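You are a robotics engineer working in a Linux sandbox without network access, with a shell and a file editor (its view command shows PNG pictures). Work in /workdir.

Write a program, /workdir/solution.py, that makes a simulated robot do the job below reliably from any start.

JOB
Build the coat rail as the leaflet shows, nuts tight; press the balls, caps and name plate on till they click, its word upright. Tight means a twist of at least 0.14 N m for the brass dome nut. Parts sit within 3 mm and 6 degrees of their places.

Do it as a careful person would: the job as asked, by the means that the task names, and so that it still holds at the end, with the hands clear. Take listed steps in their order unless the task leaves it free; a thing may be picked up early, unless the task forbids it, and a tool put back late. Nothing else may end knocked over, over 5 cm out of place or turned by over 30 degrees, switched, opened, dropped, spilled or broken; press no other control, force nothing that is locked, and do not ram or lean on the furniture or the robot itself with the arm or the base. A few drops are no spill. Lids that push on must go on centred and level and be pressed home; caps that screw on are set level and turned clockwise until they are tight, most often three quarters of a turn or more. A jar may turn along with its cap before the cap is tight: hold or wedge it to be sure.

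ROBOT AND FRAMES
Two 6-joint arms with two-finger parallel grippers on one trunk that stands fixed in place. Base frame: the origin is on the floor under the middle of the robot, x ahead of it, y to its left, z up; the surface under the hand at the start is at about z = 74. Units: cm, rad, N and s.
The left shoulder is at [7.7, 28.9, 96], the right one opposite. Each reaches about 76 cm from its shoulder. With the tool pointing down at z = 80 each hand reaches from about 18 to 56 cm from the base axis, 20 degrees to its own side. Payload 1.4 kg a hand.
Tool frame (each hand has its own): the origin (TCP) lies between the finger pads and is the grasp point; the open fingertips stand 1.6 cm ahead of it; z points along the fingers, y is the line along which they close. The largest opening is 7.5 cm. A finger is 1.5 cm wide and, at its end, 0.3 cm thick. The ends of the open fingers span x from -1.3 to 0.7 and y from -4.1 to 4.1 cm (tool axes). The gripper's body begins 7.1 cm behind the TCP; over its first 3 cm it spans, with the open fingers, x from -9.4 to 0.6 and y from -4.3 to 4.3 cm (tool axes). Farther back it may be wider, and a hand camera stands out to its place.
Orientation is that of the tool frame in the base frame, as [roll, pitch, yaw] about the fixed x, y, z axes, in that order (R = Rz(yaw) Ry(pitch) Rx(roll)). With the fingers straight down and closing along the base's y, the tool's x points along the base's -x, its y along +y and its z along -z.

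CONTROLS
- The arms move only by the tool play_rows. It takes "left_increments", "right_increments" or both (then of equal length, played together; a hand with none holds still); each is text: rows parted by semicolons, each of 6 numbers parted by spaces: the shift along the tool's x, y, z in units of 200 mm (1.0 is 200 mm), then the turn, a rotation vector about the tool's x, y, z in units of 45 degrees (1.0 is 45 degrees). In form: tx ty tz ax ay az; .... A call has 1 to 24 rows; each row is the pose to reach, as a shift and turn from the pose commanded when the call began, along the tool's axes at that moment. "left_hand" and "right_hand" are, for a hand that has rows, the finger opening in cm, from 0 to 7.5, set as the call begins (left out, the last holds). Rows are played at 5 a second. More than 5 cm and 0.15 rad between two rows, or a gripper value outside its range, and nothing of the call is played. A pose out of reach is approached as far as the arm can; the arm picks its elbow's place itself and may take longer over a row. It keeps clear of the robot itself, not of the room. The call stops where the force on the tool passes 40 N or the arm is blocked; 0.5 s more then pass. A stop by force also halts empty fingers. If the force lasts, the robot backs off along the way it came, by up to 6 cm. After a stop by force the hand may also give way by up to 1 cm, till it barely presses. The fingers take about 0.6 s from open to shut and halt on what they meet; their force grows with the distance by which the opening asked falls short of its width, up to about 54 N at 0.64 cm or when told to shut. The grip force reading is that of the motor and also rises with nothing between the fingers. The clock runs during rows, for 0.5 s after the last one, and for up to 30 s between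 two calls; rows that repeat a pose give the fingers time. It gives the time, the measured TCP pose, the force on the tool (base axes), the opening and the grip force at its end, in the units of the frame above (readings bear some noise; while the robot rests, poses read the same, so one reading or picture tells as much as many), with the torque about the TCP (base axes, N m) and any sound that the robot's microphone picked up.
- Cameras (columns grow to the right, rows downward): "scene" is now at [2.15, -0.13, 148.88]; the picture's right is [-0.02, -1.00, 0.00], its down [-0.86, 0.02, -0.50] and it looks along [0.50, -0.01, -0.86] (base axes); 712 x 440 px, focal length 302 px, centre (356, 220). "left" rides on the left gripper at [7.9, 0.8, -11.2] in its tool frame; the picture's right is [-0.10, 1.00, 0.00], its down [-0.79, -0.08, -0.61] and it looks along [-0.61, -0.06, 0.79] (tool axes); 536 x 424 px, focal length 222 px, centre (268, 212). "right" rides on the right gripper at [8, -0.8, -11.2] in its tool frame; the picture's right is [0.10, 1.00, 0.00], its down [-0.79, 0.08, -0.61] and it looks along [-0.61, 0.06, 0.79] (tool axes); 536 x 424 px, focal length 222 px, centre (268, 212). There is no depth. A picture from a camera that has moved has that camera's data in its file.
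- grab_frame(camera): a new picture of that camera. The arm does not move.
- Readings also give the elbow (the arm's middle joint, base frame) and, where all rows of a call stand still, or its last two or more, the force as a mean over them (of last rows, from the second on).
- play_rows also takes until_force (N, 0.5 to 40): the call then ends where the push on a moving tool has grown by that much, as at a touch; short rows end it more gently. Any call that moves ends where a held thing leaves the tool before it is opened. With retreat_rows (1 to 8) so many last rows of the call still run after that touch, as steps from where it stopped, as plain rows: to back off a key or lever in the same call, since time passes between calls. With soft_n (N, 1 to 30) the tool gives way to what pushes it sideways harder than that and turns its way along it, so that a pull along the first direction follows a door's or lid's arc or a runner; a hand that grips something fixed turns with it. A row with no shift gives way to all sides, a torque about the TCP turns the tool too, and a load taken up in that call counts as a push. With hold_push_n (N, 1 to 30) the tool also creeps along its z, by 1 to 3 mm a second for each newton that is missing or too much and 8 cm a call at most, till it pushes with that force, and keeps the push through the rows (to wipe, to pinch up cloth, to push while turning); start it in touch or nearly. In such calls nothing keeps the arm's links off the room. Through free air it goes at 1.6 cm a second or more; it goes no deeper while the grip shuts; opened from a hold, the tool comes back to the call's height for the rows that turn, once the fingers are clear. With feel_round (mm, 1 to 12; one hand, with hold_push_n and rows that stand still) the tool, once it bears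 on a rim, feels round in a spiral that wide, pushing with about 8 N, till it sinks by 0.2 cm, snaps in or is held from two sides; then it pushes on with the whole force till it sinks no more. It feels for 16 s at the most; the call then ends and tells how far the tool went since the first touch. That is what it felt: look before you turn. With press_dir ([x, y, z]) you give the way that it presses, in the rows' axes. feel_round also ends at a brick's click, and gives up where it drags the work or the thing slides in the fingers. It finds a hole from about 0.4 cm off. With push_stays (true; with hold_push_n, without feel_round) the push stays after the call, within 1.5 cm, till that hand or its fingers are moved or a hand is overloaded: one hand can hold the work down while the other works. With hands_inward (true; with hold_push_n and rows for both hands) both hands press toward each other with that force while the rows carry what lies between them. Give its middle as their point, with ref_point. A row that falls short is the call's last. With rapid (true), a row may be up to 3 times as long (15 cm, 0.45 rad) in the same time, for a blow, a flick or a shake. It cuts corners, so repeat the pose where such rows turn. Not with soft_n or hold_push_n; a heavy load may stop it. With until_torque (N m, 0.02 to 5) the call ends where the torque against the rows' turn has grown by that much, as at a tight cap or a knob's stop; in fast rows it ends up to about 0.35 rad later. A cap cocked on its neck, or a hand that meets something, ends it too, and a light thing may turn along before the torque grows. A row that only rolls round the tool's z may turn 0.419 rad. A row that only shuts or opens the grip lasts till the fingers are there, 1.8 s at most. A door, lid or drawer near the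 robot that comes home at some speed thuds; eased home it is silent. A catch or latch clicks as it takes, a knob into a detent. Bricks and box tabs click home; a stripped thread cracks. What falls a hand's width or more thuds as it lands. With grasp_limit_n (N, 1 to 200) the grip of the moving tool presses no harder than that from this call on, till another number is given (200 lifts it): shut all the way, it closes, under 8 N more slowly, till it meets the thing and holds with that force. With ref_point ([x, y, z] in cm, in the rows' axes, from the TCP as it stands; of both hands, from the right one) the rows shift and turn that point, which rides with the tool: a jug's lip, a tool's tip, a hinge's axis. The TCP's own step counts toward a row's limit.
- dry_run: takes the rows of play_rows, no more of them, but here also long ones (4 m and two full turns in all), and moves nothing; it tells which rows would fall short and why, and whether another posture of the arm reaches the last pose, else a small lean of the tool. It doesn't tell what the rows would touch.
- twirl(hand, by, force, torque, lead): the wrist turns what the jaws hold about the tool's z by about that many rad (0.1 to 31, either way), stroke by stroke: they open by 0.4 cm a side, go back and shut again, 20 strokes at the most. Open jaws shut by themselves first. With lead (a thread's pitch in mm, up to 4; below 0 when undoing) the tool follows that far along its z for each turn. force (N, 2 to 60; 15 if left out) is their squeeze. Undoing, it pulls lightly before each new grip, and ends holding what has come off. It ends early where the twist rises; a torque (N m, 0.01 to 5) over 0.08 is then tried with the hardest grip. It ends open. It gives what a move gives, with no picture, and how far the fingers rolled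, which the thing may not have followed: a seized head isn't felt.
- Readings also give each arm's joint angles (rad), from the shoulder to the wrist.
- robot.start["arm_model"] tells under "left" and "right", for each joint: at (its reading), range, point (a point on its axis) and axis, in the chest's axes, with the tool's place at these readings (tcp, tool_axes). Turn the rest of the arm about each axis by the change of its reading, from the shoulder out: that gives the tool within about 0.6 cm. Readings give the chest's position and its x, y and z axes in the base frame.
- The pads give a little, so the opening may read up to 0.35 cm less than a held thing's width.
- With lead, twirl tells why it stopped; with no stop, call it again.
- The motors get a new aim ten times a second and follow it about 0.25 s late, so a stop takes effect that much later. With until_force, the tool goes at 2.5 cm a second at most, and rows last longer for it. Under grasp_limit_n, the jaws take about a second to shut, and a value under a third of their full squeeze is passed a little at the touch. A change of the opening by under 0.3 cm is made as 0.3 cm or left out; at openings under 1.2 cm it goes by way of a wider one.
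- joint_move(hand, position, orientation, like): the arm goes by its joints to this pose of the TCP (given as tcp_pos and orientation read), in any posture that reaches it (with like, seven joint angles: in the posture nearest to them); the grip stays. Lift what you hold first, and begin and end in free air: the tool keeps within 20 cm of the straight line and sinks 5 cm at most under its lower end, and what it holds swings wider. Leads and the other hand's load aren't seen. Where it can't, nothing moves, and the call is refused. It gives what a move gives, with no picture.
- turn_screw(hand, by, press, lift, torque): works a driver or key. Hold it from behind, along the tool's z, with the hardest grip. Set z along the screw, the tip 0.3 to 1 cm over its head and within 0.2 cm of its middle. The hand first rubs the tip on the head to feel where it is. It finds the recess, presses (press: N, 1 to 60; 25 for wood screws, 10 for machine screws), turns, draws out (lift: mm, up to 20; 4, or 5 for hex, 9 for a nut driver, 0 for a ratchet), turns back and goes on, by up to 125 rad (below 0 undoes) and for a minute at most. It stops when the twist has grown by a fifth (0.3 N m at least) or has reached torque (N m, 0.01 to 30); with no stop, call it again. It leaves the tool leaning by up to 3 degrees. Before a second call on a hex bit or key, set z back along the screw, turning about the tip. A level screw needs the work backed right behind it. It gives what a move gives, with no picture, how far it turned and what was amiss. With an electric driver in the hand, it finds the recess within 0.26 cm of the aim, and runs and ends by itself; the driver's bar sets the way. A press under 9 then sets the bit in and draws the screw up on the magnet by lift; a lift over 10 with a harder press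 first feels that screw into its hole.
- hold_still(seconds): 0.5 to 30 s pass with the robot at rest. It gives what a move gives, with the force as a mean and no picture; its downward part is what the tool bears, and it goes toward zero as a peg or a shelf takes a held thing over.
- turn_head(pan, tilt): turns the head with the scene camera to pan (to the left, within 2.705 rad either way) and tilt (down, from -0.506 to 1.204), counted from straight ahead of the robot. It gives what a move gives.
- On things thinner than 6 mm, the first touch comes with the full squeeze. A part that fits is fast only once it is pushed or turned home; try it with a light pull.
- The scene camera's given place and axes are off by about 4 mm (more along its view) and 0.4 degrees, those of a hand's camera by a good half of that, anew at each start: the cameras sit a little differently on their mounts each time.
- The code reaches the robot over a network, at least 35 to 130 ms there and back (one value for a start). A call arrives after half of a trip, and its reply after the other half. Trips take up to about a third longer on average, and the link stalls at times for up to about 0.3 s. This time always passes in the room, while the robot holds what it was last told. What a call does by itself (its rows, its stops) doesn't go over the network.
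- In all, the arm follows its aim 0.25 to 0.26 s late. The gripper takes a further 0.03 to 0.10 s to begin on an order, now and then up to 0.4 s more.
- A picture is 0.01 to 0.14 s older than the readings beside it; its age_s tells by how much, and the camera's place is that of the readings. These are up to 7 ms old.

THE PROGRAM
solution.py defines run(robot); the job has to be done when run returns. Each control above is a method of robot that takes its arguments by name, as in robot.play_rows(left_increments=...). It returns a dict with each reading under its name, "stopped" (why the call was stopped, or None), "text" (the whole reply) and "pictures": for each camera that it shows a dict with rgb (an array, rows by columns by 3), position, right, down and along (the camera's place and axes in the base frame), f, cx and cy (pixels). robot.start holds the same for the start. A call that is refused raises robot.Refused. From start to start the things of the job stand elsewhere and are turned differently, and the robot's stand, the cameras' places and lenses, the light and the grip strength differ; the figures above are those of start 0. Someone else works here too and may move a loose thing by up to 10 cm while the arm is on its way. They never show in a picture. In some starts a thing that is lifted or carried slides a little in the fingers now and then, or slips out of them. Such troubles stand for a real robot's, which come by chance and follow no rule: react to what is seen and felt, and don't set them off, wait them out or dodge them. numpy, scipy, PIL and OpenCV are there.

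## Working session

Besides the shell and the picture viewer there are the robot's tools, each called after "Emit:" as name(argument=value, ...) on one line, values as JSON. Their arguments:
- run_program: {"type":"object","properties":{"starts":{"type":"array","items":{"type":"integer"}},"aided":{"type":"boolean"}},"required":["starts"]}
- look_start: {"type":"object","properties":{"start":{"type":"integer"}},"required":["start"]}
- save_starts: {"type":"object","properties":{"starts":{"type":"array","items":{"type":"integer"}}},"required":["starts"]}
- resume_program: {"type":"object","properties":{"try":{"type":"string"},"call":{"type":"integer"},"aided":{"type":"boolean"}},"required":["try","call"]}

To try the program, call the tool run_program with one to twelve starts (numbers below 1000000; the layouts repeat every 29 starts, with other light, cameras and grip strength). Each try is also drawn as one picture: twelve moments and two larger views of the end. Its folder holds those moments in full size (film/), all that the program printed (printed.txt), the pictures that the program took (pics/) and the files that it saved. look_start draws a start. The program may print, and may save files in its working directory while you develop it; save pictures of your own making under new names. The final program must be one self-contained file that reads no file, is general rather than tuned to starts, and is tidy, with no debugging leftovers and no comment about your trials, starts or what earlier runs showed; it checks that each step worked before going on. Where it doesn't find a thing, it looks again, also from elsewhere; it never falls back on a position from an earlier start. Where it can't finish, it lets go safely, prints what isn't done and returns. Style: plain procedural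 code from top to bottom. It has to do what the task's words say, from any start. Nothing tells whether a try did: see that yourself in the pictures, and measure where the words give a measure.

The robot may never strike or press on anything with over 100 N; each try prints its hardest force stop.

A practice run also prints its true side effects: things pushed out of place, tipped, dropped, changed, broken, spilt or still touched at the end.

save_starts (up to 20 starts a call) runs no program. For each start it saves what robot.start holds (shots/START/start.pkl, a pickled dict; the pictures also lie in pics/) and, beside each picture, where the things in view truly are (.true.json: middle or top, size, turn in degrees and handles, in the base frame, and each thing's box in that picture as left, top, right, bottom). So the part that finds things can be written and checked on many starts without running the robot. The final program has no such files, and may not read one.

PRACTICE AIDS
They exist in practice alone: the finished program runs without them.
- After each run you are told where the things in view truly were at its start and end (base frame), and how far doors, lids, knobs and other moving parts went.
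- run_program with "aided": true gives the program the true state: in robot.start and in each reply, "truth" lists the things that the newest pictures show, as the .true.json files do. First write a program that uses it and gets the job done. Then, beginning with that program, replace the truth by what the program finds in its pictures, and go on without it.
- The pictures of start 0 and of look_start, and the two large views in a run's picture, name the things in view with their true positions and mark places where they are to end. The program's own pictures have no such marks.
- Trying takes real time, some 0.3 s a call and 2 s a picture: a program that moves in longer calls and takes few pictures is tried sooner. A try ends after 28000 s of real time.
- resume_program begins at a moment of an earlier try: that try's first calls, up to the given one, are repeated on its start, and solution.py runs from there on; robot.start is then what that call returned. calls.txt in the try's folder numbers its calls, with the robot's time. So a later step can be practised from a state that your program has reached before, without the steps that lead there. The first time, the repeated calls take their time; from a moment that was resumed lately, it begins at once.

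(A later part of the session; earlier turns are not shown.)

View /workdir/v/a.png

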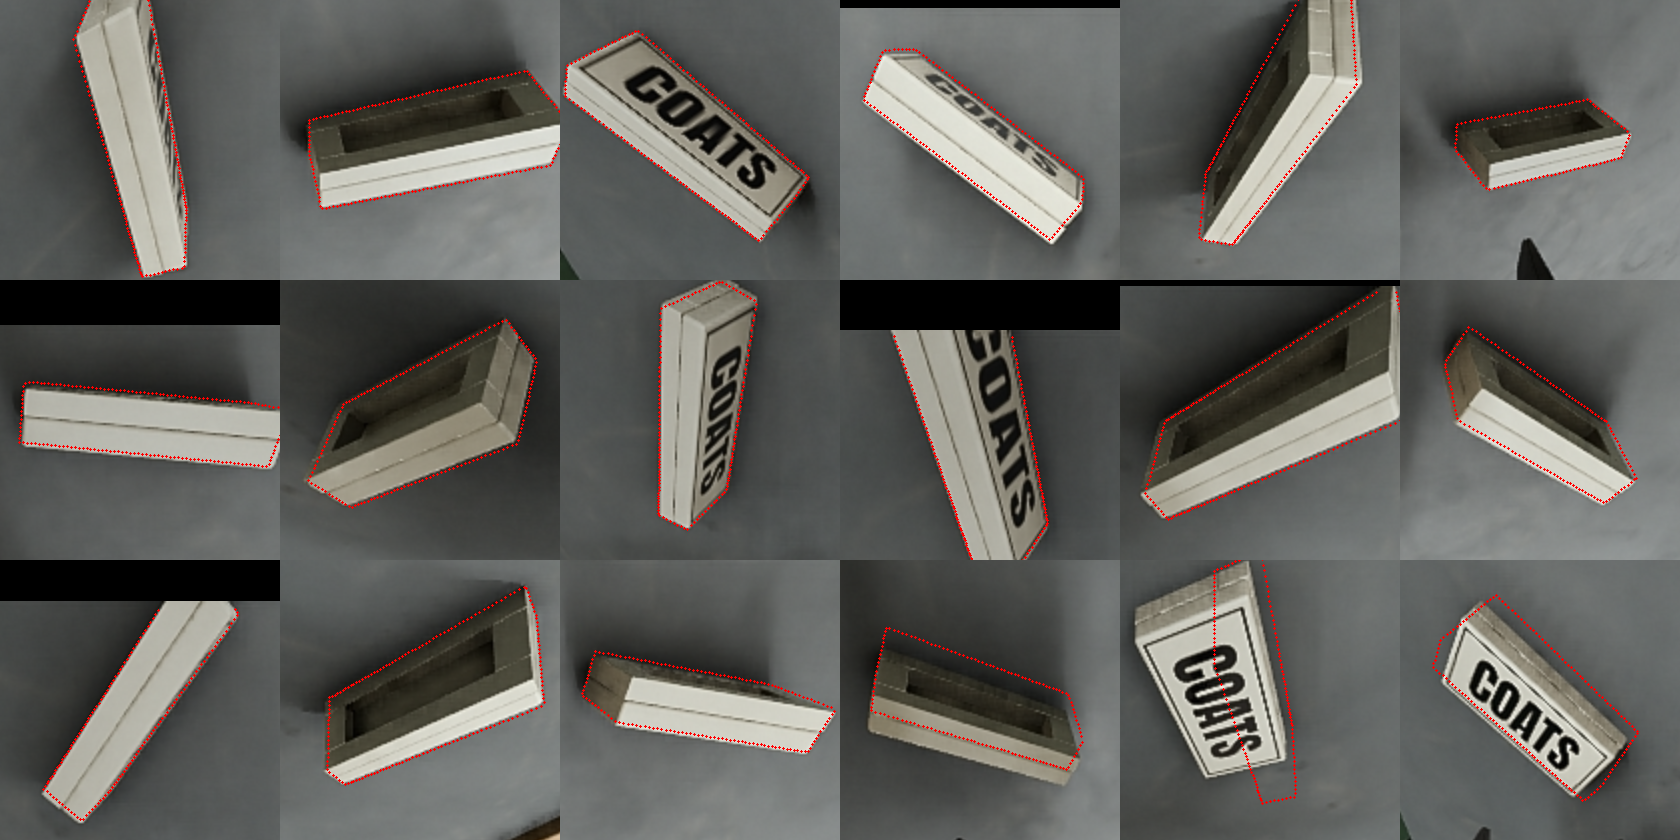

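```bash
cd /workdir/dev; wc -l m*.py; cat m8_examine.py
```

```text
   318 m1_base.py
    86 m1b_shapes.py
    69 m2_vision.py
   152 m3_calib.py
    46 m4_colour.py
   113 m5_fit.py
   212 m6_scene.py
   246 m7_space.py
   174 m8_examine.py
   311 m90_plan.py
   301 m91_handle.py
   251 m92_seat.py
   120 m93_run.py
  2399 total


# ------------------------------------------------- measuring a part closely

# The name plate's lettering, a sign to the millimetre.
WORD = np.pad([[".+#".index(sign) for sign in row] for row in """
.++++....++#++...+++#+..++#++++..+##+.
+#####..+#####+..+####+.+#####++#####+
##++##+.###+##+..+####+.+####+.+##+###
##..+#+.##+.+##..+####+...##+..+#+.+##
##..+#+.##+.+##..+#+##+...##+..+##+...
##..+++.##+.+##..##++##...##+..+###+..
##......##+.+##..##++##...##+...+###+.
##......##+.+##..##.+##...##+....+###.
##..+...##+.+##..##..##...##+.....+###
##..##+.##+.+##..##..##...##+..+++.+##
##..##+.##+.+##.+######+..##+..+##..##
##..##+.##+.+##.+######+..##+..+##..##
###+##+.+##+##+.+##..##+..##+..+##+###
+#####..+#####+.+##..##+..##+...#####+
.++++.....+#+...+++..+++..+++....+##+.
""".split()], ((1, 1), (2, 2))).ravel()
WORD_SPOTS = -level_grid(pose([0, 0, -1.0]), 0.8, 2.05, 0.1).reshape(-1, 3)


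def word_misses(view, t):
    """How a picture differs from the lettering for poses of the name plate; 2 in squares is no likeness."""
    pixels = project(view, apply(t, WORD_SPOTS))
    free = sample(view.free, pixels, cv2.INTER_NEAREST)[0]
    seen, wanted = (unit(free * (x - (free * x).sum(-1, keepdims=True) / max(free.sum(), 1)))
                    for x in (sample(view.colours[..., 1].copy(), pixels), -WORD))
    return seen - wanted


def fit_word(view, t, span):
    """Moves the name plate in its own plane till its lettering lies on that in a picture."""
    x, steps = np.zeros(3), np.diag([0.04, 0.04, 0.02])

    def moved(x):
        return t @ pose(x * [1, 1, 0], rot(2, x[..., 2]))

    for yaw in (0, -0.07, 0.07):
        tries = np.r_[[x], level_grid(pose([0, 0, yaw]), span, span, 0.12).reshape(-1, 3)]
        x = tries[(word_misses(view, moved(tries)) ** 2).sum(1).argmin()]
    for _ in range(5):
        misses = word_misses(view, moved(x + np.r_[0 * steps[:1], steps, -steps]))
        slopes = (misses[1:4] - misses[4:]) / (2 * steps.sum(1, keepdims=True))
        x = x - np.linalg.solve(slopes @ slopes.T + np.eye(3), slopes @ misses[0])
    return moved(x), 1 - (misses[0] ** 2).sum() / 2


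def find_word(views, t):
    """The name plate's pose near this one, by its lettering, and how well that shows in each picture."""
    ways = [[fit_word(view, t @ pose(axes=rot(2, yaw)), 0.6) for view in views] for yaw in (0, np.pi)]
    poses, quality = map(np.array, zip(*max(ways, key=lambda fits: sum(q for _, q in fits))))
    weights = ramp(quality, 0.5, 0.8) + 1e-6
    centres = apply(poses, UP)
    sights = unit(centres - [view.pose[:3, 3] for view in views])
    across = weights[:, None, None] * (1.002 * np.eye(3) - sights[:, None] * sights[..., None])
    centre = np.linalg.solve(across.sum(0), (across @ centres[..., None]).sum(0))[:, 0]
    axes = Rotation.from_matrix(poses[:, :3, :3]).mean(weights).as_matrix()
    return pose(centre - axes[:, 2], axes), quality


def locate_overturned(views, middle):
    """The pose of a name plate that lies on its face or on an edge, and how sure that is."""
    sights = [(view, likeness_map(view, "warm")) for view in views]
    place = np.r_[middle[:2], floor_under("name", middle)]
    tries = [match(sights, "name", resting("name", rot(2, yaw) @ rest, place), 2.5)
             for rest in RESTS["name"][1:3] for yaw in np.radians(np.arange(0, 180, 10))]
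    t = max(tries, key=lambda pair: pair[0])[1]
    t = fit(views, [("warm", SHAPES["name"])], t, [0.4, 0.4, 0.2, 1e-4, 1e-4, 0.12], (8, 5, 3, 2.5))[0]
    middle = apply(t, MIDDLE["name"])

    def lettered(way):
        facing = ramp(unit(np.array([view.pose[:3, 3] for view in views]) - middle) @ way[:3, 2], 0.1, 0.4)
        return facing @ (find_word(views, way)[1] - 0.45)

    t = max((t, pose(middle, rot(2, np.pi)) @ shifted(t, -middle)), key=lettered)
    D.info = lettered(t), lettered(pose(middle, rot(2, np.pi)) @ shifted(t, -middle))
    return t, np.array([match([sight], "name", t, 0.2)[0] for sight in sights])


def outline(part):
    overturned = part.kind == "name" and part.pose[2, 2] < 0.4
    return [("warm" if overturned else "china" if part.kind in ("ball", "name") else material(part), SHAPES[part.kind])]


def tilted(kind, middle, axis):
    """The poses of a round part with this middle and axis; its y axis lies level."""
    x, y, z = np.moveaxis(axis, -1, 0)
    axes = rot(2, np.arctan2(y, x)) @ rot(1, np.arctan2(np.hypot(x, y), z))
    return pose(middle - axes @ MIDDLE[kind], axes)


# Points round a circle, each with a 1 appended, and evenly spread directions from straight up on.
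CIRCLE = lathe([(1, 1)], n=48)
DIRECTIONS = rot(2, 2.39996 * np.arange(1200)) @ rot(1, np.arccos(np.linspace(1, -1, 1200))) @ UP


def robust_circles(radii, trust, tolerances):
    """The shifts and sizes of the circles that best suit rows of radii, and what is left of those."""
    left = radii - np.median(radii, -1, keepdims=True)
    for tolerance in tolerances:
        weights = trust / (1 + (left / tolerance) ** 2) + 1e-4
        circles = np.linalg.solve(CIRCLE.T * weights[..., None, :] @ CIRCLE, ((weights * radii) @ CIRCLE)[..., None])[..., 0]
        left = radii - circles @ CIRCLE.T
    return circles, left


def rim(view, name, middle):
    """A round part's outline: its middle, the picture's axes there, and all round its radius and how sure that is."""
    along = unit(middle - view.pose[:3, 3])
    right = unit(np.cross(view.pose[:3, 1], along))
    across, shift = np.array([right, np.cross(along, right)]), np.zeros(2)
    for reach in (0.5, 0.35, 0.3):
        middle = middle + shift @ across
        pixels, beyond = (project(view, middle + radius * CIRCLE[:, :2] @ across) for radius in (1.05, 1.15))
        scale = 10 * np.linalg.norm(beyond - pixels, axis=1)
        offsets, scores = edge_scores(view, name, pixels, unit(beyond - pixels), np.ceil(2 * reach * scale.mean()) / 2)
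        trust = scores.max(1) * sample(view.free, pixels, cv2.INTER_NEAREST)
        peak = np.maximum(scores - 0.6 * scores.max(1, keepdims=True), 0) + 1e-9
        peak *= np.abs(offsets - offsets[scores.argmax(1), None]) < 1.6
        radii = 1.05 + peak @ offsets / peak.sum(1) / scale
        shift = robust_circles(radii, trust, (0.3, 0.15, 0.15))[0][:2]
    return middle, across, radii, trust


def axis_misfit(view, part, middle):
    """For each direction of a round part's axis: how ill its outline suits a picture, and how plainly its hole shows."""
    kind = part.kind
    middle, across, radii, trust = rim(view, outline(part)[0][0], middle)
    sight = middle - view.pose[:3, 3]
    cosines = (DIRECTIONS @ unit(CIRCLE[:, :2] @ across - sight / (sight @ sight)).T)[..., None]
    radius, height = np.transpose(ROUND[kind])
    widths = (cosines * (height - MIDDLE[kind][2]) + np.sqrt(np.abs(1 - cosines ** 2)) * radius).max(-1)
    model = np.min([np.roll(widths, k, -1) / CIRCLE[k, 0] for k in range(-6, 7)], 0)
    circles, left = robust_circles(radii - model, trust, (0.15, 0.06, 0.04))
    misfit = np.log1p((left / 0.025) ** 2) @ trust + np.minimum((circles[:, 2] / 0.04) ** 2, 20)
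    poses = tilted(kind, middle + circles[:, :2] @ across, DIRECTIONS)
    hole, *ring = UNDERSIDES[kind]
    inner, outer = (np.sort(sample(view.colours[..., 1].copy(), project(view, apply(poses, lathe(np.c_[pair, [0, 0]], n=8)))))
                    for pair in ((0.35 * hole, 0.7 * hole), ring))
    facing = ramp(DIRECTIONS @ unit(sight), 0.2, 0.45) * sample(view.free, project(view, poses[:, :3, 3]), cv2.INTER_NEAREST)
    return misfit, facing * (np.clip(1 - inner[:, :8].mean(1) / (outer[:, 1] + 0.01), 0, 0.35) - 0.1)


def locate_round(views, part, t):
    """A round part's pose near this one, with the way that it points."""
    kind = part.kind
    middle = apply(fit(views, outline(part), t, [0.3, 0.3, 0.3, 1e-4, 1e-4, 1e-4])[0], MIDDLE[kind])
    misfit, hole = np.sum([axis_misfit(view, part, middle) for view in views], 0)
    misfit[[0, -1]] *= 0.85
    axis = DIRECTIONS[np.argmin(misfit - 100 * hole)]
    D.info = misfit - 100 * hole
    t = tilted(kind, middle, UP if axis[2] > np.cos(0.15) else axis)
    return fit(views, outline(part), t, [0.4, 0.4, 0.4, 1e-4, 1e-4, 1e-4], (7, 4, 2.5))


def locate(views, part):
    """A part's pose in pictures from a hand, and how well it fits each."""
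    kind, middle = part.kind, apply(part.pose, MIDDLE[part.kind])
    name = outline(part)[0][0]
    sights = [(view, likeness_map(view, name)) for view in views]
    if kind in ROUND:
        return locate_round(views, part, match(sights, kind, tilted(kind, middle, UP), 1.25, 1.75)[1])
    tries = [match(sights, kind, pose(middle, rot(2, yaw)) @ shifted(part.pose, -middle), 1.25, 0.75) for yaw in (0, -0.15, 0.15)]
    if max(score for score, _ in tries) < 0.6:
        tries.append(search(sights, kind, project(views[0], middle), 2.5))
    t = max(tries, key=lambda pair: pair[0])[1]
    still, leaning = (fit(views, outline(part), t, [0.4, 0.4, 0.4, lean, lean, 0.12], (8, 5, 3, 2.5)) for lean in (1e-4, 0.04))
    if kind == "name":
        return find_word(views, still[0])
    return still if still[1].mean() > leaning[1].mean() - 0.07 else leaning
```

```bash
cd /workdir/dev; cat m90_plan.py
```

```text
# ------------------------------------------------------------------- grips

# In the tool frame: where the pads meet a part, the fingers' corners, and spheres
# at the gripper's body and camera, which are the first to touch a floor.
PAD = np.array([-0.1, 0, 1.05])
TIPS = np.array([[0.7, 0, 1.6], [-0.9, 0, 1.6], [-1.3, 0, 1.2]])
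BULK = np.array([[-9.4, 4.3, -5.5, 0.5], [-9.4, -4.3, -5.5, 0.5], [8.4, 0, -11.6, 2.4]])
# The turns about its own axis that leave a part as it is, clockwise.
TURNS = {"plate": pose(axes=rot(2, [0, np.pi])), "hook": pose()[None], "name": pose()[None],
         **{kind: pose(axes=rot(2, -np.radians(np.arange(0, 360, 10)))) for kind in ROUND}}


def tip_height(t):
    return apply(t, TIPS)[..., 2].min(-1)


def level_grip(t, floor):
    """Whether the fingers close level and the rest of the hand stays above a floor."""
    return ((apply(t, BULK[:, :3])[..., 2] - BULK[:, 3]).min(-1) > floor) & (np.abs(t[..., 2, 1]) < 0.2)


def grips_on(kind, contact, width, yaws, pitches, low=0.2, cost=0.0, final=True, slant=0.0, depth=0.0):
    """Grips round a point of a part, with the fingers at least low above whatever side it rests on."""
    yaw, pitch = (np.radians(angles).ravel() for angles in np.meshgrid(yaws, pitches))
    t = pose(contact, rot(1, slant) @ pointing(yaw, pitch)) @ pose([0, 0, depth] - PAD)
    for rest in RESTS[kind]:
        lying = resting(kind, rest, np.zeros(3)) @ t
        rise = np.maximum(low - tip_height(lying), 0)
        t = shifted(t, np.outer(rise * level_grip(lying, -rise), rest[2]))
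    grips = np.recarray(len(t), [("pose", float, (4, 4)), ("width", float), ("cost", float), ("final", bool)])
    grips.pose, grips.width, grips.cost = t, width, cost + 0.5 * np.minimum(np.abs(pitch - 0.2), 1)
    grips.final = final & level_grip(t, 0)
    return grips


def all_grips():
    steep, all_round, sideways = np.arange(-30, 51, 10), np.arange(-170, 181, 10), np.r_[-140:-39:10, 60:141:10]
    collar = np.concatenate([
        grips_on("hook", HOOK_TIP + rise * UP, 1.2, np.arange(0, 360, step), pitches, 0.1, cost, False, depth=depth)
        for pitches, step, rise, depth, cost in ((np.arange(-30, 31, 10), 22.5, -0.2, 0, 1), ([40, 50, 60], 22.5, 0.25, 0.25, 1),
                                                 ([66, 70], 10, 0.15, 0, 1.5))]).view(np.recarray)
    grips = {
        "plate": [grips_on("plate", [x, 0, 0.2], 3.36, [0], steep, low, abs(x) + cost)
                  for x in (0, -1, 1) for low, cost in ((-0.25, 0), (-0.03, 2.5))],
        "hook": [grips_on("hook", [-1.9, 0, 0.2], 1.8, [0, 180], steep, -0.03),
                 collar[clearance(collar.pose, hand_balls(1.9), boxes_of(SHAPES["hook"], pose(), 0.9)) > 0.1],
                 grips_on("hook", HOOK_TIP + [0, 0, 0.1], 1.2, [90, 270], sideways, 0.1, 1, False),
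                 *(grips_on("hook", HOOK_SPINE[i], 0.95, [90, 270], sideways, 0.1, 2, False, slant) for i, slant in ((6, 0.8), (2, -0.9)))],
        "nut": [grips_on("nut", [0, 0, 0.65], 2.14, [0], all_round)],
        "ball": [grips_on("ball", [0, 0, 0.85], 2.2, [0], all_round, 0.25)],
        "cap": [grips_on("cap", [0, 0, 0.5], 2.05, [0], all_round)],
        "name": [grips_on("name", [0, 0, 0.5], 5.54, [0, 180], all_round),
                 grips_on("name", [-0.5, 0, 0.5], 5.54, [0], [40, 50], cost=2),
                 grips_on("name", [0, 0, 0.5], 2.6, [90, 270], steep)]}
    return {kind: np.concatenate(sets).view(np.recarray) for kind, sets in grips.items()}


GRIPS = all_grips()
CRAMPED = 8


def hand_room(tools, opening, boxes, heights=(0.3,), stride=1):
    """How clear the hand is at these heights above tool poses, with a margin round its bulk."""
    balls = hand_balls(opening)[::-stride]
    balls[:, 3] += 0.5 * ramp(balls[:, 2], -1, -10)
    return np.concatenate([clearance(shifted(tools[i:i + 400, None], np.outer(heights, UP)), balls, boxes, 0.6).min(1)
                           for i in range(0, len(tools), 400)])


def effort(hand, tools, widths, boxes, possible=True, rough=False):
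    """How awkward it is to grip at these tool poses: above CRAMPED the fingers may scrape, infinite cannot be done."""
    cost = np.where(np.broadcast_to(possible, tools.shape[:-2]), 0.0, np.inf)
    for height in (0, 2.5):
        which = np.isfinite(cost)
        room = reach_room(hand, shifted(tools[which], height * UP))
        cost[which] += np.where(room > (0.005 if W.held else 0.04), 0.7 * ramp(room, 0.4, 0) + ramp(room, 0.15, 0.04), np.inf)
    for width in np.unique(widths):
        which = np.isfinite(cost) & (widths == width)
        if which.any():
            loose = hand_room(tools[which], width + 1.6, boxes, stride=3 if rough else 1)
            tight = loose if rough else hand_room(tools[which], width + 0.7, boxes, (0.3, 1.2, 2.4))
            scrape = np.where(tight > (0.12 if rough else -1), CRAMPED + 40 * (0.12 - tight), np.inf)
            cost[which] += 2 * ramp(loose, 0.25, -0.2) + np.where(tight > 0.12, 0, scrape)
    return cost


def opening_for(t, width, boxes):
    """How wide to open the fingers round a part at this tool pose."""
    for spare, margin in ((1.5, 0.18), (0.85, 0.05)):
        if hand_room(t[None], width + spare, boxes, (0.3, 1.2, 2.4))[0] > margin:
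            return width + spare
    return width + 0.5


def over(floor, tools):
    """Tool poses raised as far as their fingers would reach below a floor, and by how much."""
    rise = np.maximum(floor - tip_height(tools), 0)
    return shifted(tools, rise[..., None] * UP), rise


def free_strokes(cost):
    """For each turn of a hand about a nut, how many steps it can go on clockwise, and the cost of such strokes.

    No steps at all is the last resort: the fingers straddle the hook and have a few degrees of play."""
    ahead = np.array([np.roll(cost, -i, -1) for i in range(19)])
    steps = np.cumprod(ahead < CRAMPED, 0).sum(0) - 1
    wide = np.where(steps > 2, ahead[:4].max(0) + 20 / np.maximum(steps, 1), np.inf)
    straddling = np.where(np.arange(36) == 0, 10 + cost / 4, np.inf)
    return np.where(wide < straddling, steps, 0), np.minimum(wide, straddling)


def seat_effort(hand, kind, seat, grips, boxes):
    """The costs of fitting a part, for each grip and each turn of the part."""
    tools = over(seat[2, 3], (seat @ TURNS[kind])[None] @ grips.pose[:, None])[0]
    cost = effort(hand, tools, grips.width[:, None], boxes, grips.final[:, None])
    return free_strokes(cost)[1] if kind == "nut" else cost


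def put_effort(hand, places, grips, boxes, rough=False):
    """The tool poses and costs of putting a part on the table, and how far it is left to drop."""
    tools, drop = over(TABLE, places[..., None, :, :] @ grips.pose)
    possible = (drop < 0.33) & level_grip(tools, TABLE) if rough else (drop < 1) & level_grip(tools, TABLE - 1)
    return tools, effort(hand, tools, grips.width, boxes, possible, rough) + 3 * drop + 10 * ramp(drop, 0.33, 1), drop


def free_places(kind, axes, boxes):
    """A part's poses with these axes at well spread spots on the table, and how crowded it lies there."""
    points = part_balls(kind, pose())
    spots = level_grid(pose([44, 0, TABLE]), 21, 66, 1).reshape(-1, 3)
    spots = spots[on_table(spots, 3.6) & (outness(spots) < 56)]
    room = clearance(pose(spots + 0.3 * UP), np.zeros((1, 4)), boxes[1:], 9)
    room = np.minimum(room, apply(inverse(W.table), spots)[:, 0] + TOP[0] - 1)
    liking, chosen = room - 0.03 * np.abs(spots[:, 1]) - 0.05 * spots[:, 0] + W.rng.random(len(room)) * W.whim, []
    # The spots that both hands reach are set closer together.
    for zone, count, spacing in ((np.abs(spots[:, 1]) < 15, 14, 4), (np.abs(spots[:, 1]) >= 15, 18, 9)):
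        zone &= room > 2.2
        for _ in range(count):
            if zone.any():
                chosen.append(np.where(zone, liking, -np.inf).argmax())
                zone &= np.linalg.norm(spots - spots[chosen[-1]], axis=1) >= spacing
    places = resting(kind, axes, spots[chosen].reshape((-1,) + (1,) * (axes.ndim - 2) + (3,)))
    room = clearance(places, points, boxes[1:], 6)
    fits = (room > 1.1) & on_table(apply(places, points[:, :3]), 2.4).all(-1)
    return places, np.where(fits, ramp(room, 6, 1) + 1.5 * ramp(room, 2.2, 1.1), np.inf)


def staging(part, to_seat, boxes):
    """Ways of putting a part down to take it anew, till it is in a grip that suits its seat.

    Returns the poses on the table, the cost from each on, and the cost from each hand and grip on."""
    kind, grips = part.kind, GRIPS[part.kind]
    overturned = part.pose[2, 2] < 0.4
    rests = np.array(RESTS[kind] if overturned else RESTS[kind][:1])
    leans = np.array([0, 0.22, -0.22] if overturned and kind not in ("plate", "hook") else [0])
    axes = rot(2, np.radians(np.arange(0, 360, 30))) @ rot(1, leans)[:, None] @ rests[:, None, None]
    places, crowding = free_places(kind, axes, boxes)
    # The axes are hand, spot, rest, lean, yaw and grip.
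    put, drop = map(np.array, zip(*[put_effort(hand, places, grips, boxes, True)[1:] for hand in SIDE]))
    take = np.where(drop < 0.06, put + grips.cost, np.inf)[:, :, :, :1]
    to_put = np.full(to_seat.shape, np.inf)
    for _ in range(4):
        onward = np.where(rests[:, 2:, 2] > 0.9, np.minimum(to_seat, to_put)[:, None], to_put[:, None])
        rest_of_way = (take + onward[:, None, :, None, None]).min((0, 5))
        if kind in ROUND:
            standing = np.abs(rests[:, 2, 2]) > 0.9
            rest_of_way[:, standing] = rest_of_way[:, standing].min(-1, keepdims=True)
        rest_of_way = rest_of_way + 2.5 + crowding + 3 * np.abs(leans)[:, None]
        to_put = (put + rest_of_way[..., None]).min((1, 2, 3, 4))
    return places.reshape(-1, 4, 4), rest_of_way.ravel(), to_put


def stands_level(part):
    """Whether a part is upright on something flat, and so fit to go straight to its seat."""
    middle = middle_of(part)
    return (part.pose[2, 2] > 0.993 and abs(part.pose[2, 3] - floor_under(part.kind, middle)) < 0.45
            and (part.kind == "plate" or not within(middle, W.rack, np.add(RACK, 0.8))))


def is_on(part, seat):
    """Whether a part lies on its seat, though maybe not yet fast."""
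    off = inverse(seat) @ part.pose
    turned = abs(wrap(yaw_of(off) * len(TURNS[part.kind]))) / len(TURNS[part.kind])
    height = 0.45 if part.kind in ("plate", "hook") else 0.9
    return np.hypot(*off[:2, 3]) < 0.6 and abs(off[2, 3]) < height and off[2, 2] > 0.985 and turned < 0.15


def settled(part):
    """A part's pose, raised out of its floor if it was measured a little too low."""
    lowest = apply(part.pose, np.concatenate(SHAPES[part.kind]))[:, 2].min()
    return shifted(part.pose, np.clip(floor_under(part.kind, middle_of(part)) - lowest, 0, 0.3) * UP)


def take_effort(part, hands, boxes):
    """The tool poses and costs of taking a part, for each hand, each turn of the part and each grip."""
    kind, grips, lying = part.kind, GRIPS[part.kind], settled(part)
    tools = (lying @ TURNS[kind])[:, None] @ grips.pose
    boxes = boxes + (boxes_of(SHAPES[kind], lying, 0.9) if kind == "hook" else [])
    cost = np.array([effort(hand, tools, grips.width, boxes, level_grip(tools, TABLE) & (hand in hands)) for hand in SIDE])
    return tools, cost + grips.cost + 4 * np.abs(tools[..., 2, 1])


def in_the_way(part):
    """The loose parts that lie on a part, or else those that keep the fingers from it."""
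    others = [one for one in without(W.parts, part) if np.linalg.norm(middle_of(one) - middle_of(part)) < 25]
    if part.kind in ("plate", "name"):
        riders = [one for one in others if one.kind in ROUND and middle_of(one)[2] > middle_of(part)[2] + 0.2
                  and within(middle_of(one), part.pose, SHAPES[part.kind][0].max(0)[:2] + 0.85)]
        if riders:
            return riders
    now = take_effort(part, SIDE, obstacles(part))[1].min()
    if now < CRAMPED:
        return []
    tools, free = take_effort(part, SIDE, fixed_boxes())
    _, turned, grip = np.unravel_index(free.argmin(), free.shape)
    return [one for one in others if free.min() + 4 < now and hand_room(
        tools[turned, grip][None], GRIPS[part.kind].width[grip] + 0.7, part_boxes([one]), (0.3, 1.2, 2.4))[0] < 0.12]


def strays(part, seat):
    """The other loose parts that have come to lie on the rail near a seat."""
    return [one for one in without(W.parts, part) if within(middle_of(one), W.rail, (5, 21))
            and np.linalg.norm((middle_of(one) - seat[:3, 3])[:2]) < 5 and grippable(one)]


def plan(part, seat, hands):
    """The best way to take a part with one of these hands; with no seat it is only to be put aside.

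    The plan's places are None if the part can go straight to its seat."""
    kind, grips, boxes = part.kind, GRIPS[part.kind], obstacles(part)
    tools, take = take_effort(part, hands, boxes)
    take += W.rng.random(take.shape) * W.whim
    if not np.isfinite(take).any():
        return None
    to_seat, total = np.zeros((2, len(grips))), np.full(take.shape, np.inf)
    if seat is not None:
        to_seat = np.array([seat_effort(hand, kind, seat, grips, boxes).min(1) for hand in SIDE])
        total = take + to_seat[:, None] if stands_level(part) or is_on(part, seat) else total
    places = onward = None
    if not total.min() < take.min() + to_seat.min() + 2.5:
        *ways, to_put = staging(part, to_seat, boxes)
        if (take + to_put[:, None]).min() < total.min():
            total, (places, onward) = take + to_put[:, None], ways
    if not np.isfinite(total.min()):
        return None
    hand, turned, grip = np.unravel_index(total.argmin(), total.shape)
    return SimpleNamespace(hand=list(SIDE)[hand], pose=part.pose @ TURNS[kind][turned], grip=grips[grip:grip + 1].copy(),
                           opening=opening_for(tools[turned, grip], grips.width[grip], boxes),
                           places=places, onward=onward, cost=total.min())


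# ----------------------------------------- sweeping in what cannot be gripped

def grippable(part):
    """Whether a hand can get at a part, once its loose neighbours are out of the way."""
    poses = [part.pose] + ([tilted(part.kind, middle_of(part), UP)] if part.kind in ROUND else [])
    return any(take_effort(SimpleNamespace(kind=part.kind, pose=t), SIDE, fixed_boxes())[1].min() < CRAMPED + 4 for t in poses)


def sweeps(part, boxes):
    """Straight shifts that bring a part nearer to open table within easy reach, round what is in the way; the best first."""
    size = 1.1 if part.kind in ROUND else 2.2
    grid = level_grid(pose(middle_of(part) * [1, 1, 0] + (TABLE + 0.3) * UP), 40, 40, 1)
    room = clearance(pose(grid), np.zeros((1, 4)), boxes[1:], 8) - size
    toll = 2 * ramp(room, 2, 0) + 8 * ramp(room, 0.2, -0.6) + 4 * ramp(outness(grid), 67, 74) + 99 * ~on_table(grid, size + 1)
    way = np.where((room > 3) & (outness(grid) < 58) & on_table(grid, 6), 0, 1e4)
    for _ in range(80):
        way = np.minimum(way, ndimage.grey_erosion(way, structure=-np.hypot(*np.mgrid[-1:2, -1:2])) + toll)
    shifts = (rot(2, np.radians(np.arange(0, 360, 15))) @ [1, 0, 0] * np.array([2, 4, 6, 8])[:, None, None]).reshape(-1, 3)
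    gain = way[40, 40] - ndimage.map_coordinates(way, 40 + shifts[:, :2].T, order=1) - 0.5 * np.linalg.norm(shifts, axis=1)
    along = shifted(part.pose, shifts[:, None] * np.linspace(0, 1, 9)[:, None])
    free = clearance(along, part_balls(part.kind, pose()), boxes[1:])
    gain[free.min(1) < min(free[0, 0], 0) - 0.1] = 0
    gain[outness(middle_of(part) + shifts) > max(outness(middle_of(part)), 69)] = 0
    return shifts[np.argsort(-gain)[:(gain > 0).sum()]]


def sweep_pose(hand, part, shift, boxes, by_top):
    """The pose from which the shut fingers best push a part, or draw it by its top; None if there is none."""
    middle, ahead, n = middle_of(part), unit(shift), 800
    low, top = np.sort(apply(settled(part), np.concatenate(SHAPES[part.kind]))[:, 2])[[0, -1]]
    outward = np.arctan2(*(middle - arm_base(hand))[1::-1])
    axes = pointing(outward + W.rng.uniform(-0.5, 0.5, n), W.rng.uniform(0, 1.3, n)) @ rot(2, W.rng.uniform(-1.9, 1.9, n))
    if by_top:
        tips = TIPS @ np.swapaxes(axes, 1, 2)
        t = pose(middle * [1, 1, 0] + (top - 0.2) * UP - tips[np.arange(n), tips[..., 2].argmin(1)], axes)
        cost = axes[:, 2, 2]
    else:
        t, height = pose(middle, axes) @ pose(-PAD), W.rng.uniform(0.25, np.clip(top - low - 0.5, 0.25, 1.5), n)
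        tries = shifted(t[:, None], (low + height - tip_height(t))[:, None, None] * UP - np.arange(1, 6.5, 0.3)[:, None] * ahead)
        behind = clearance(tries, hand_balls(0), part_boxes([part])) > 0.3
        t = tries[np.arange(n), behind.argmax(1)]
        cost = np.where(behind.any(1), 0.6 * height - np.abs(axes[..., 1] @ ahead), np.inf)
    paths = shifted(t[:, None], np.r_[[2 * UP], np.outer(np.linspace(0, 1, 5), shift + 0.5 * ahead)])
    reach = reach_room(hand, paths).min(1)
    cost += np.where(reach > 0.02, ramp(reach, 0.3, 0), np.inf)
    return next((t[i] for i in np.argsort(cost)[:np.isfinite(cost).sum()] if hand_room(paths[i], 0, boxes, (0.4,)).min() > 0.3), None)


def best_sweep(part):
    """The hand, its first pose, the shift and the downward push that bring a part in best; None if nothing does."""
    boxes = obstacles(part)
    shifts = sweeps(part, boxes)[:30]
    for push in (0, 6) if part.kind in ("plate", "name") else (0,):
        for shift in shifts:
            for hand in sorted(SIDE, key=lambda one: one != nearest_hand(middle_of(part))):
                start = sweep_pose(hand, part, shift, boxes, push > 0)
                if start is not None:
                    return hand, start, shift, push
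    return None
```

```bash
cd /workdir/dev; cat m91_handle.py
```

```text
# ------------------------------------------------- taking and putting down

def nearest_hand(point):
    return min(SIDE, key=lambda hand: np.linalg.norm(point - arm_base(hand)))


def measure_neighbours(views, part):
    """Measures the small parts near one, and notes those that the head has missed."""
    view = max(views, key=lambda one: unit(one.pose[:3, 3] - middle_of(part))[2])
    taken = 1 - paint(view, [lathe([(6, -1), (6, 1)])], pose(middle_of(part)))
    if material(part) not in ("red", "green", "blue"):
        taken |= paint(view, SHAPES[part.kind], part.pose, 2)
    known = [one for one in without(W.parts, part) if np.linalg.norm(middle_of(one) - middle_of(part)) < 8]
    for one in known:
        if one.kind in ROUND:
            t, quality = locate(views, one)
            one.pose = t if np.median(quality) > 0.2 else one.pose
        taken |= paint(view, SHAPES[one.kind], one.pose, 2) * (material(one) not in ("red", "green", "blue"))
    for kind in ("nut", "ball"):
        for one in find_all(view, kind, None, taken)[:2]:
            one.pose, quality = locate(views, one)
            note("   neighbour", kind, middle_of(one), one.score, quality)
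            apart = [np.linalg.norm(middle_of(one) - middle_of(old)) for old in W.parts if old.kind in ROUND]
            if np.median(quality) > 0.3 and min(apart, default=9) > 1.3:
                W.parts.append(one)


def examine(part, hand):
    """Measures a part and its near neighbours with a hand's camera."""
    D.tag = "examine"
    views = look_round(hand, middle_of(part), 3)
    t, quality = locate(views, part)
    note("examine", hand, material(part), middle_of(part), "->", apply(t, MIDDLE[part.kind]), "tilt %.0f yaw %.0f" % (np.degrees(np.arccos(min(t[2, 2], 1))), np.degrees(yaw_of(t))), quality); truth(t, part.kind)
    if np.median(quality) < {"name": 0.5, "plate": 0.15, "hook": 0.15}.get(part.kind, 0.23):
        raise Trouble("a %s is not where it was seen" % part.kind)
    part.pose, part.hand = t, hand
    measure_neighbours(views, part)


def proves_real(part, hand):
    """Examines what was seen from afar, with this hand if that is near enough.  If it is no part, it counts as a mirage."""
    far = np.linalg.norm((middle_of(part) - arm_base(hand))[:2]) > 58
    try:
        examine(part, nearest_hand(middle_of(part)) if far else hand)
        return True
    except Trouble as trouble:
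        note("MIRAGE", trouble)
        W.parts = without(W.parts, part)
        W.mirages.append(part)
        return False


def confirm(view, kind, colour, seat, spot):
    """Examines what a picture shows of a kind about a spot, till one proves to be such a part.  Returns that."""
    for _ in range(4):
        found = [part for part in find_parts(view) if (part.kind, part.colour) == (kind, colour)
                 and (spot is None or (part.score > 0.45 and np.linalg.norm(middle_of(part) - spot) < 20))]
        if not found:
            break
        part = min(found, key=lambda one: 80 * ramp(one.score, 0.6, 0.4)
                   + np.linalg.norm(middle_of(one) - seat) * (1 + 3 * W.whim * W.rng.random()))
        W.parts = [one for one in W.parts if one.kind != kind or np.linalg.norm(middle_of(one) - middle_of(part)) > 1]
        W.parts.append(part)
        if proves_real(part, nearest_hand(seat)):
            return part
    return None


def find_loose(kind, colour, seat):
    """Finds and measures a loose part: from the head, or else from above the table, first where one was lost."""
    view = look_from_head()
    W.parts = find_parts(view)
    part = confirm(view, kind, colour, seat, None)
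    spots = level_grid(W.table @ pose([-13, -4, 0]), 20, 63, 18).reshape(-1, 3)
    for spot in sorted(spots, key=lambda one: np.linalg.norm(one - W.lost)):
        if part is None:
            D.tag = "sweep"
            try:
                view = look_round(nearest_hand(spot), spot + 2 * UP, 1, True)[0]
            except Trouble:
                continue
            part = confirm(view, kind, colour, seat, spot)
    if part is None:
        W.mirages = []
        raise Trouble("no loose %s is to be seen" % kind)
    return part


def as_seen(view, models, t):
    """A known pose as one more picture shows it: the first joint's backlash shifts it sideways."""
    across = rot(2, view.q[0])
    t, quality = fit([view], models, t, [0.04, 0.15, 0.04, 1e-4, 1e-4, 0.003], (5, 3, 2.5), across, 0)
    return t, quality[0]


def holds():
    """Whether the part that was taken is still between the fingers."""
    return W.held is not None and gap(W.held.hand) > W.held.gap - 0.3


def look_at_held():
    """Takes a picture and measures how the held part sits in the fingers."""
    part = W.held
    view = prepare(grab(part.hand))
    across = rot(2, yaw_of(view.tool @ pose(axes=rot(2, np.pi / 2))) + np.pi / 2)
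    spread = [0.06, 0.04, 0.2, 0.01, 0.015 if part.kind in ROUND else 0.04, 1e-4 if part.kind in ROUND else 0.015]
    t, quality = fit([view], outline(part), view.tool @ part.taken, spread, (7, 4, 2.5), across, 0)
    note("   held", across.T @ (t - view.tool @ part.taken)[:3, 3], across.T @ turn_of(t[:3, :3] @ (view.tool @ part.taken)[:3, :3].T), quality, gap(part.hand))
    if not holds() or (quality[0] < 0.12 and part.kind not in ROUND):
        raise Trouble("the %s has slipped" % part.kind)
    part.in_hand = inverse(view.tool) @ t
    view.free &= 1 - paint(view, SHAPES[part.kind], t, 3)
    return view


def lift(hand, by, opening=None):
    """Moves a hand straight up, as far as it reaches."""
    path = line(aimed(hand), shifted(aimed(hand), by * UP), 0.9)
    path = path[np.cumprod(joint_room(motors_for(hand, path)) > 0) > 0]
    return len(path) > 0 and play(hand, path, opening, free=False)


def let_go(hand):
    """Opens the fingers and lifts them off the held part, which stays where it is."""
    part, W.held = W.held, None
    part.pose = tool(hand) @ part.in_hand
    opening = opening_for(tool(hand), part.grip.width[0], obstacles())
    W.parts.append(part)
    play(hand, [tool(hand)], free=False)
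    play(hand, [aimed(hand)], opening, free=False)
    lift(hand, 3)


def grasp(part, way):
    """Closes the fingers on a part."""
    hand, grip, width = way.hand, way.grip.pose[0], way.grip.width[0]
    travel(hand, shifted(way.pose @ grip, 2.3 * UP), way.opening)
    D.tag = "over"
    t, quality = as_seen(prepare(grab(hand)), outline(part), way.pose)
    note("   over", (t - way.pose)[:3, 3], quality)
    if quality < 0.05:
        raise Trouble("a %s has moved" % part.kind)
    target = t @ grip
    before = force(hand)
    if not play(hand, line(aimed(hand), shifted(target, 0.3 * UP), 0.7)) or force(hand)[2] > max(before[2], 0) + 9:
        raise Trouble("the fingers met something")
    play(hand, [target])
    settle(hand, target, 0.1, PAD, 3)
    note("   down", apply(tool(hand), PAD) - apply(target, PAD), force(hand) - before)
    play(hand, [aimed(hand)] * 2, 0, free=False)
    note("   shut", gap(hand), width)
    if not -0.6 < gap(hand) - width < 0.3:
        play(hand, [aimed(hand)], max(way.opening, gap(hand) + 0.5), free=False)
        raise Trouble("the fingers missed a %s" % part.kind)
    # The fingers draw the part to the middle between them.
    held = inverse(t) @ tool(hand)
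    part.taken = part.in_hand = inverse(held @ pose([0, (inverse(held) @ grip)[1, 3], 0]))
    part.hand, part.gap, part.grip = hand, gap(hand), way.grip
    W.held, W.parts = part, without(W.parts, part)


def is_fast():
    """Whether the held part resists a light pull; if not, it is left a little higher."""
    hand = W.held.hand
    start = tool(hand)
    play(hand, [start], free=False)
    for _ in range(2):
        lift(hand, 0.8)
        note("   pull", (tool(hand) - start)[:3, 3], force(hand))
        if force(hand)[2] < -4.5:
            play(hand, [start], free=False)
            return True
    return False


def lift_off():
    """Lifts the held part, unless it hangs on the rail, which lies loose in its jig."""
    hand = W.held.hand
    if within(tool(hand)[:3, 3], W.rail, JIG) and (W.snapped or is_fast()):
        let_go(hand)
        raise Trouble("a %s is stuck on the rail" % W.parts[-1].kind)
    lift(hand, 3)


def take_up():
    """Lifts the held part and looks how it hangs."""
    lift_off()
    D.tag = "lifted"
    look_at_held()
    W.held.grip.pose = inverse(W.held.in_hand)


def height_over(place):
    return (tool(W.held.hand) @ W.held.in_hand)[2, 3] - place[2, 3]


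def lower(place, least, push):
    """Lowers the held part step by step till it meets this force, or is sent to that height over a place.

    Returns its height there, freed of what the arm gives under the force."""
    hand = W.held.hand
    start, free = aimed(hand), [force(hand)[2]]
    for down in np.arange(0.2, height_over(place) - least + 0.1, 0.2):
        if force(hand)[2] > np.clip(np.median(free), 0, 1) + push:
            break
        free.append(force(hand)[2])
        play(hand, [shifted(start, -down * UP)], free=False)
        note("   lower", down, (tool(hand) @ W.held.in_hand - place)[:3, 3], force(hand))
    return height_over(place) + 0.025 * max(force(hand)[2] - 5, 0)


def put_down(places, onward):
    """Puts the held part on the table in the best of these poses."""
    part, hand = W.held, W.held.hand
    tools, cost, drop = put_effort(hand, places, part.grip, obstacles())
    best = np.argmin(cost[:, 0] + onward)
    if not np.isfinite(cost[best, 0] + onward[best]):
        raise Trouble("there is no room to put a %s down" % part.kind)
    target = tools[best, 0]
    note("   put", places[best, :3, 3], "tilt %.0f" % np.degrees(np.arccos(min(places[best, 2, 2], 1))), cost[best, 0], onward[best], drop[best, 0])
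    travel(hand, shifted(target, 2 * UP))
    before = force(hand)
    play(hand, line(aimed(hand), shifted(target, 0.4 * UP), 0.7))
    lower(target @ part.in_hand, -0.4, 4)
    note("   landed", (tool(hand) - target)[:3, 3], force(hand) - before)
    if not holds():
        raise Trouble("the %s has slipped" % part.kind)
    let_go(hand)
    part.pose = places[best]


def sweep(part, hand, start, shift, push):
    """Shifts a part on the table with the shut fingers."""
    note("SWEEP", hand, part.kind, middle_of(part), shift, push, desc(start), start[:3, 1], tip_height(start))
    travel(hand, shifted(start, 2 * UP), 0)
    play(hand, line(aimed(hand), start, 0.6), free=not push)
    play(hand, [pushing(hand, start, -push * UP)], free=False)
    note("   at", (tool(hand) - start)[:3, 3], force(hand))
    play(hand, line(aimed(hand), shifted(aimed(hand), shift + 0.5 * unit(shift)), 0.4), free=False, until_force=20)
    note("   to", (tool(hand) - start)[:3, 3], force(hand))
    part.pose = shifted(part.pose, shift)
    lift(hand, 3 + push / 4)


def fetch(part):
    """Sweeps a part in till it can be gripped.  Returns it as it then lies."""
    for _ in range(12):
        way = None if grippable(part) else best_sweep(part)
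        if way is None:
            break
        sweep(part, *way)
        W.lost = middle_of(part)
        part = find_loose(part.kind, part.colour, W.lost)
    return part


def relay(part, way):
    """Takes a part and puts it down as a plan has it."""
    grasp(part, way)
    take_up()
    put_down(way.places, way.onward)


def plan_or_askew(part, seat, hands):
    """A plan for a part; a round one that lies too awkwardly is taken as if it stood, to be put aside."""
    way = plan(part, seat, hands)
    if way is None and part.kind in ROUND:
        part.pose = tilted(part.kind, middle_of(part), UP)
        way = plan(part, None, hands)
    return way


def approach(part, seat):
    """A plan for taking a part, made after the hand that is to take it has measured it."""
    way = plan_or_askew(part, seat, SIDE)
    if way is not None and way.hand != part.hand:
        examine(part, way.hand)
        way = plan_or_askew(part, seat, [way.hand])
    if way is None:
        raise Trouble("a %s cannot be gripped" % part.kind)
    note("plan", way.hand, "direct" if way.places is None else "staged", way.cost, way.opening, desc(way.pose @ way.grip.pose[0]), way.grip.width)
    return way


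def make_ready(part, seat):
    """Frees a part, and puts it down and takes it anew till it can go straight to its seat.  Returns that last plan."""
    for _ in range(9):
        blockers = strays(part, seat) or in_the_way(part)
        moved = blockers[W.rng.integers(len(blockers))] if blockers else part
        note("ASIDE" if blockers else "", material(moved), middle_of(moved))
        if blockers and not proves_real(moved, part.hand):
            continue
        way = approach(moved, None if blockers else seat)
        if way.places is None:
            return way
        relay(moved, way)
        way = plan(part, seat, SIDE)
        examine(part, way.hand if way else part.hand)
    raise Trouble("a %s cannot be turned upright" % part.kind)
```

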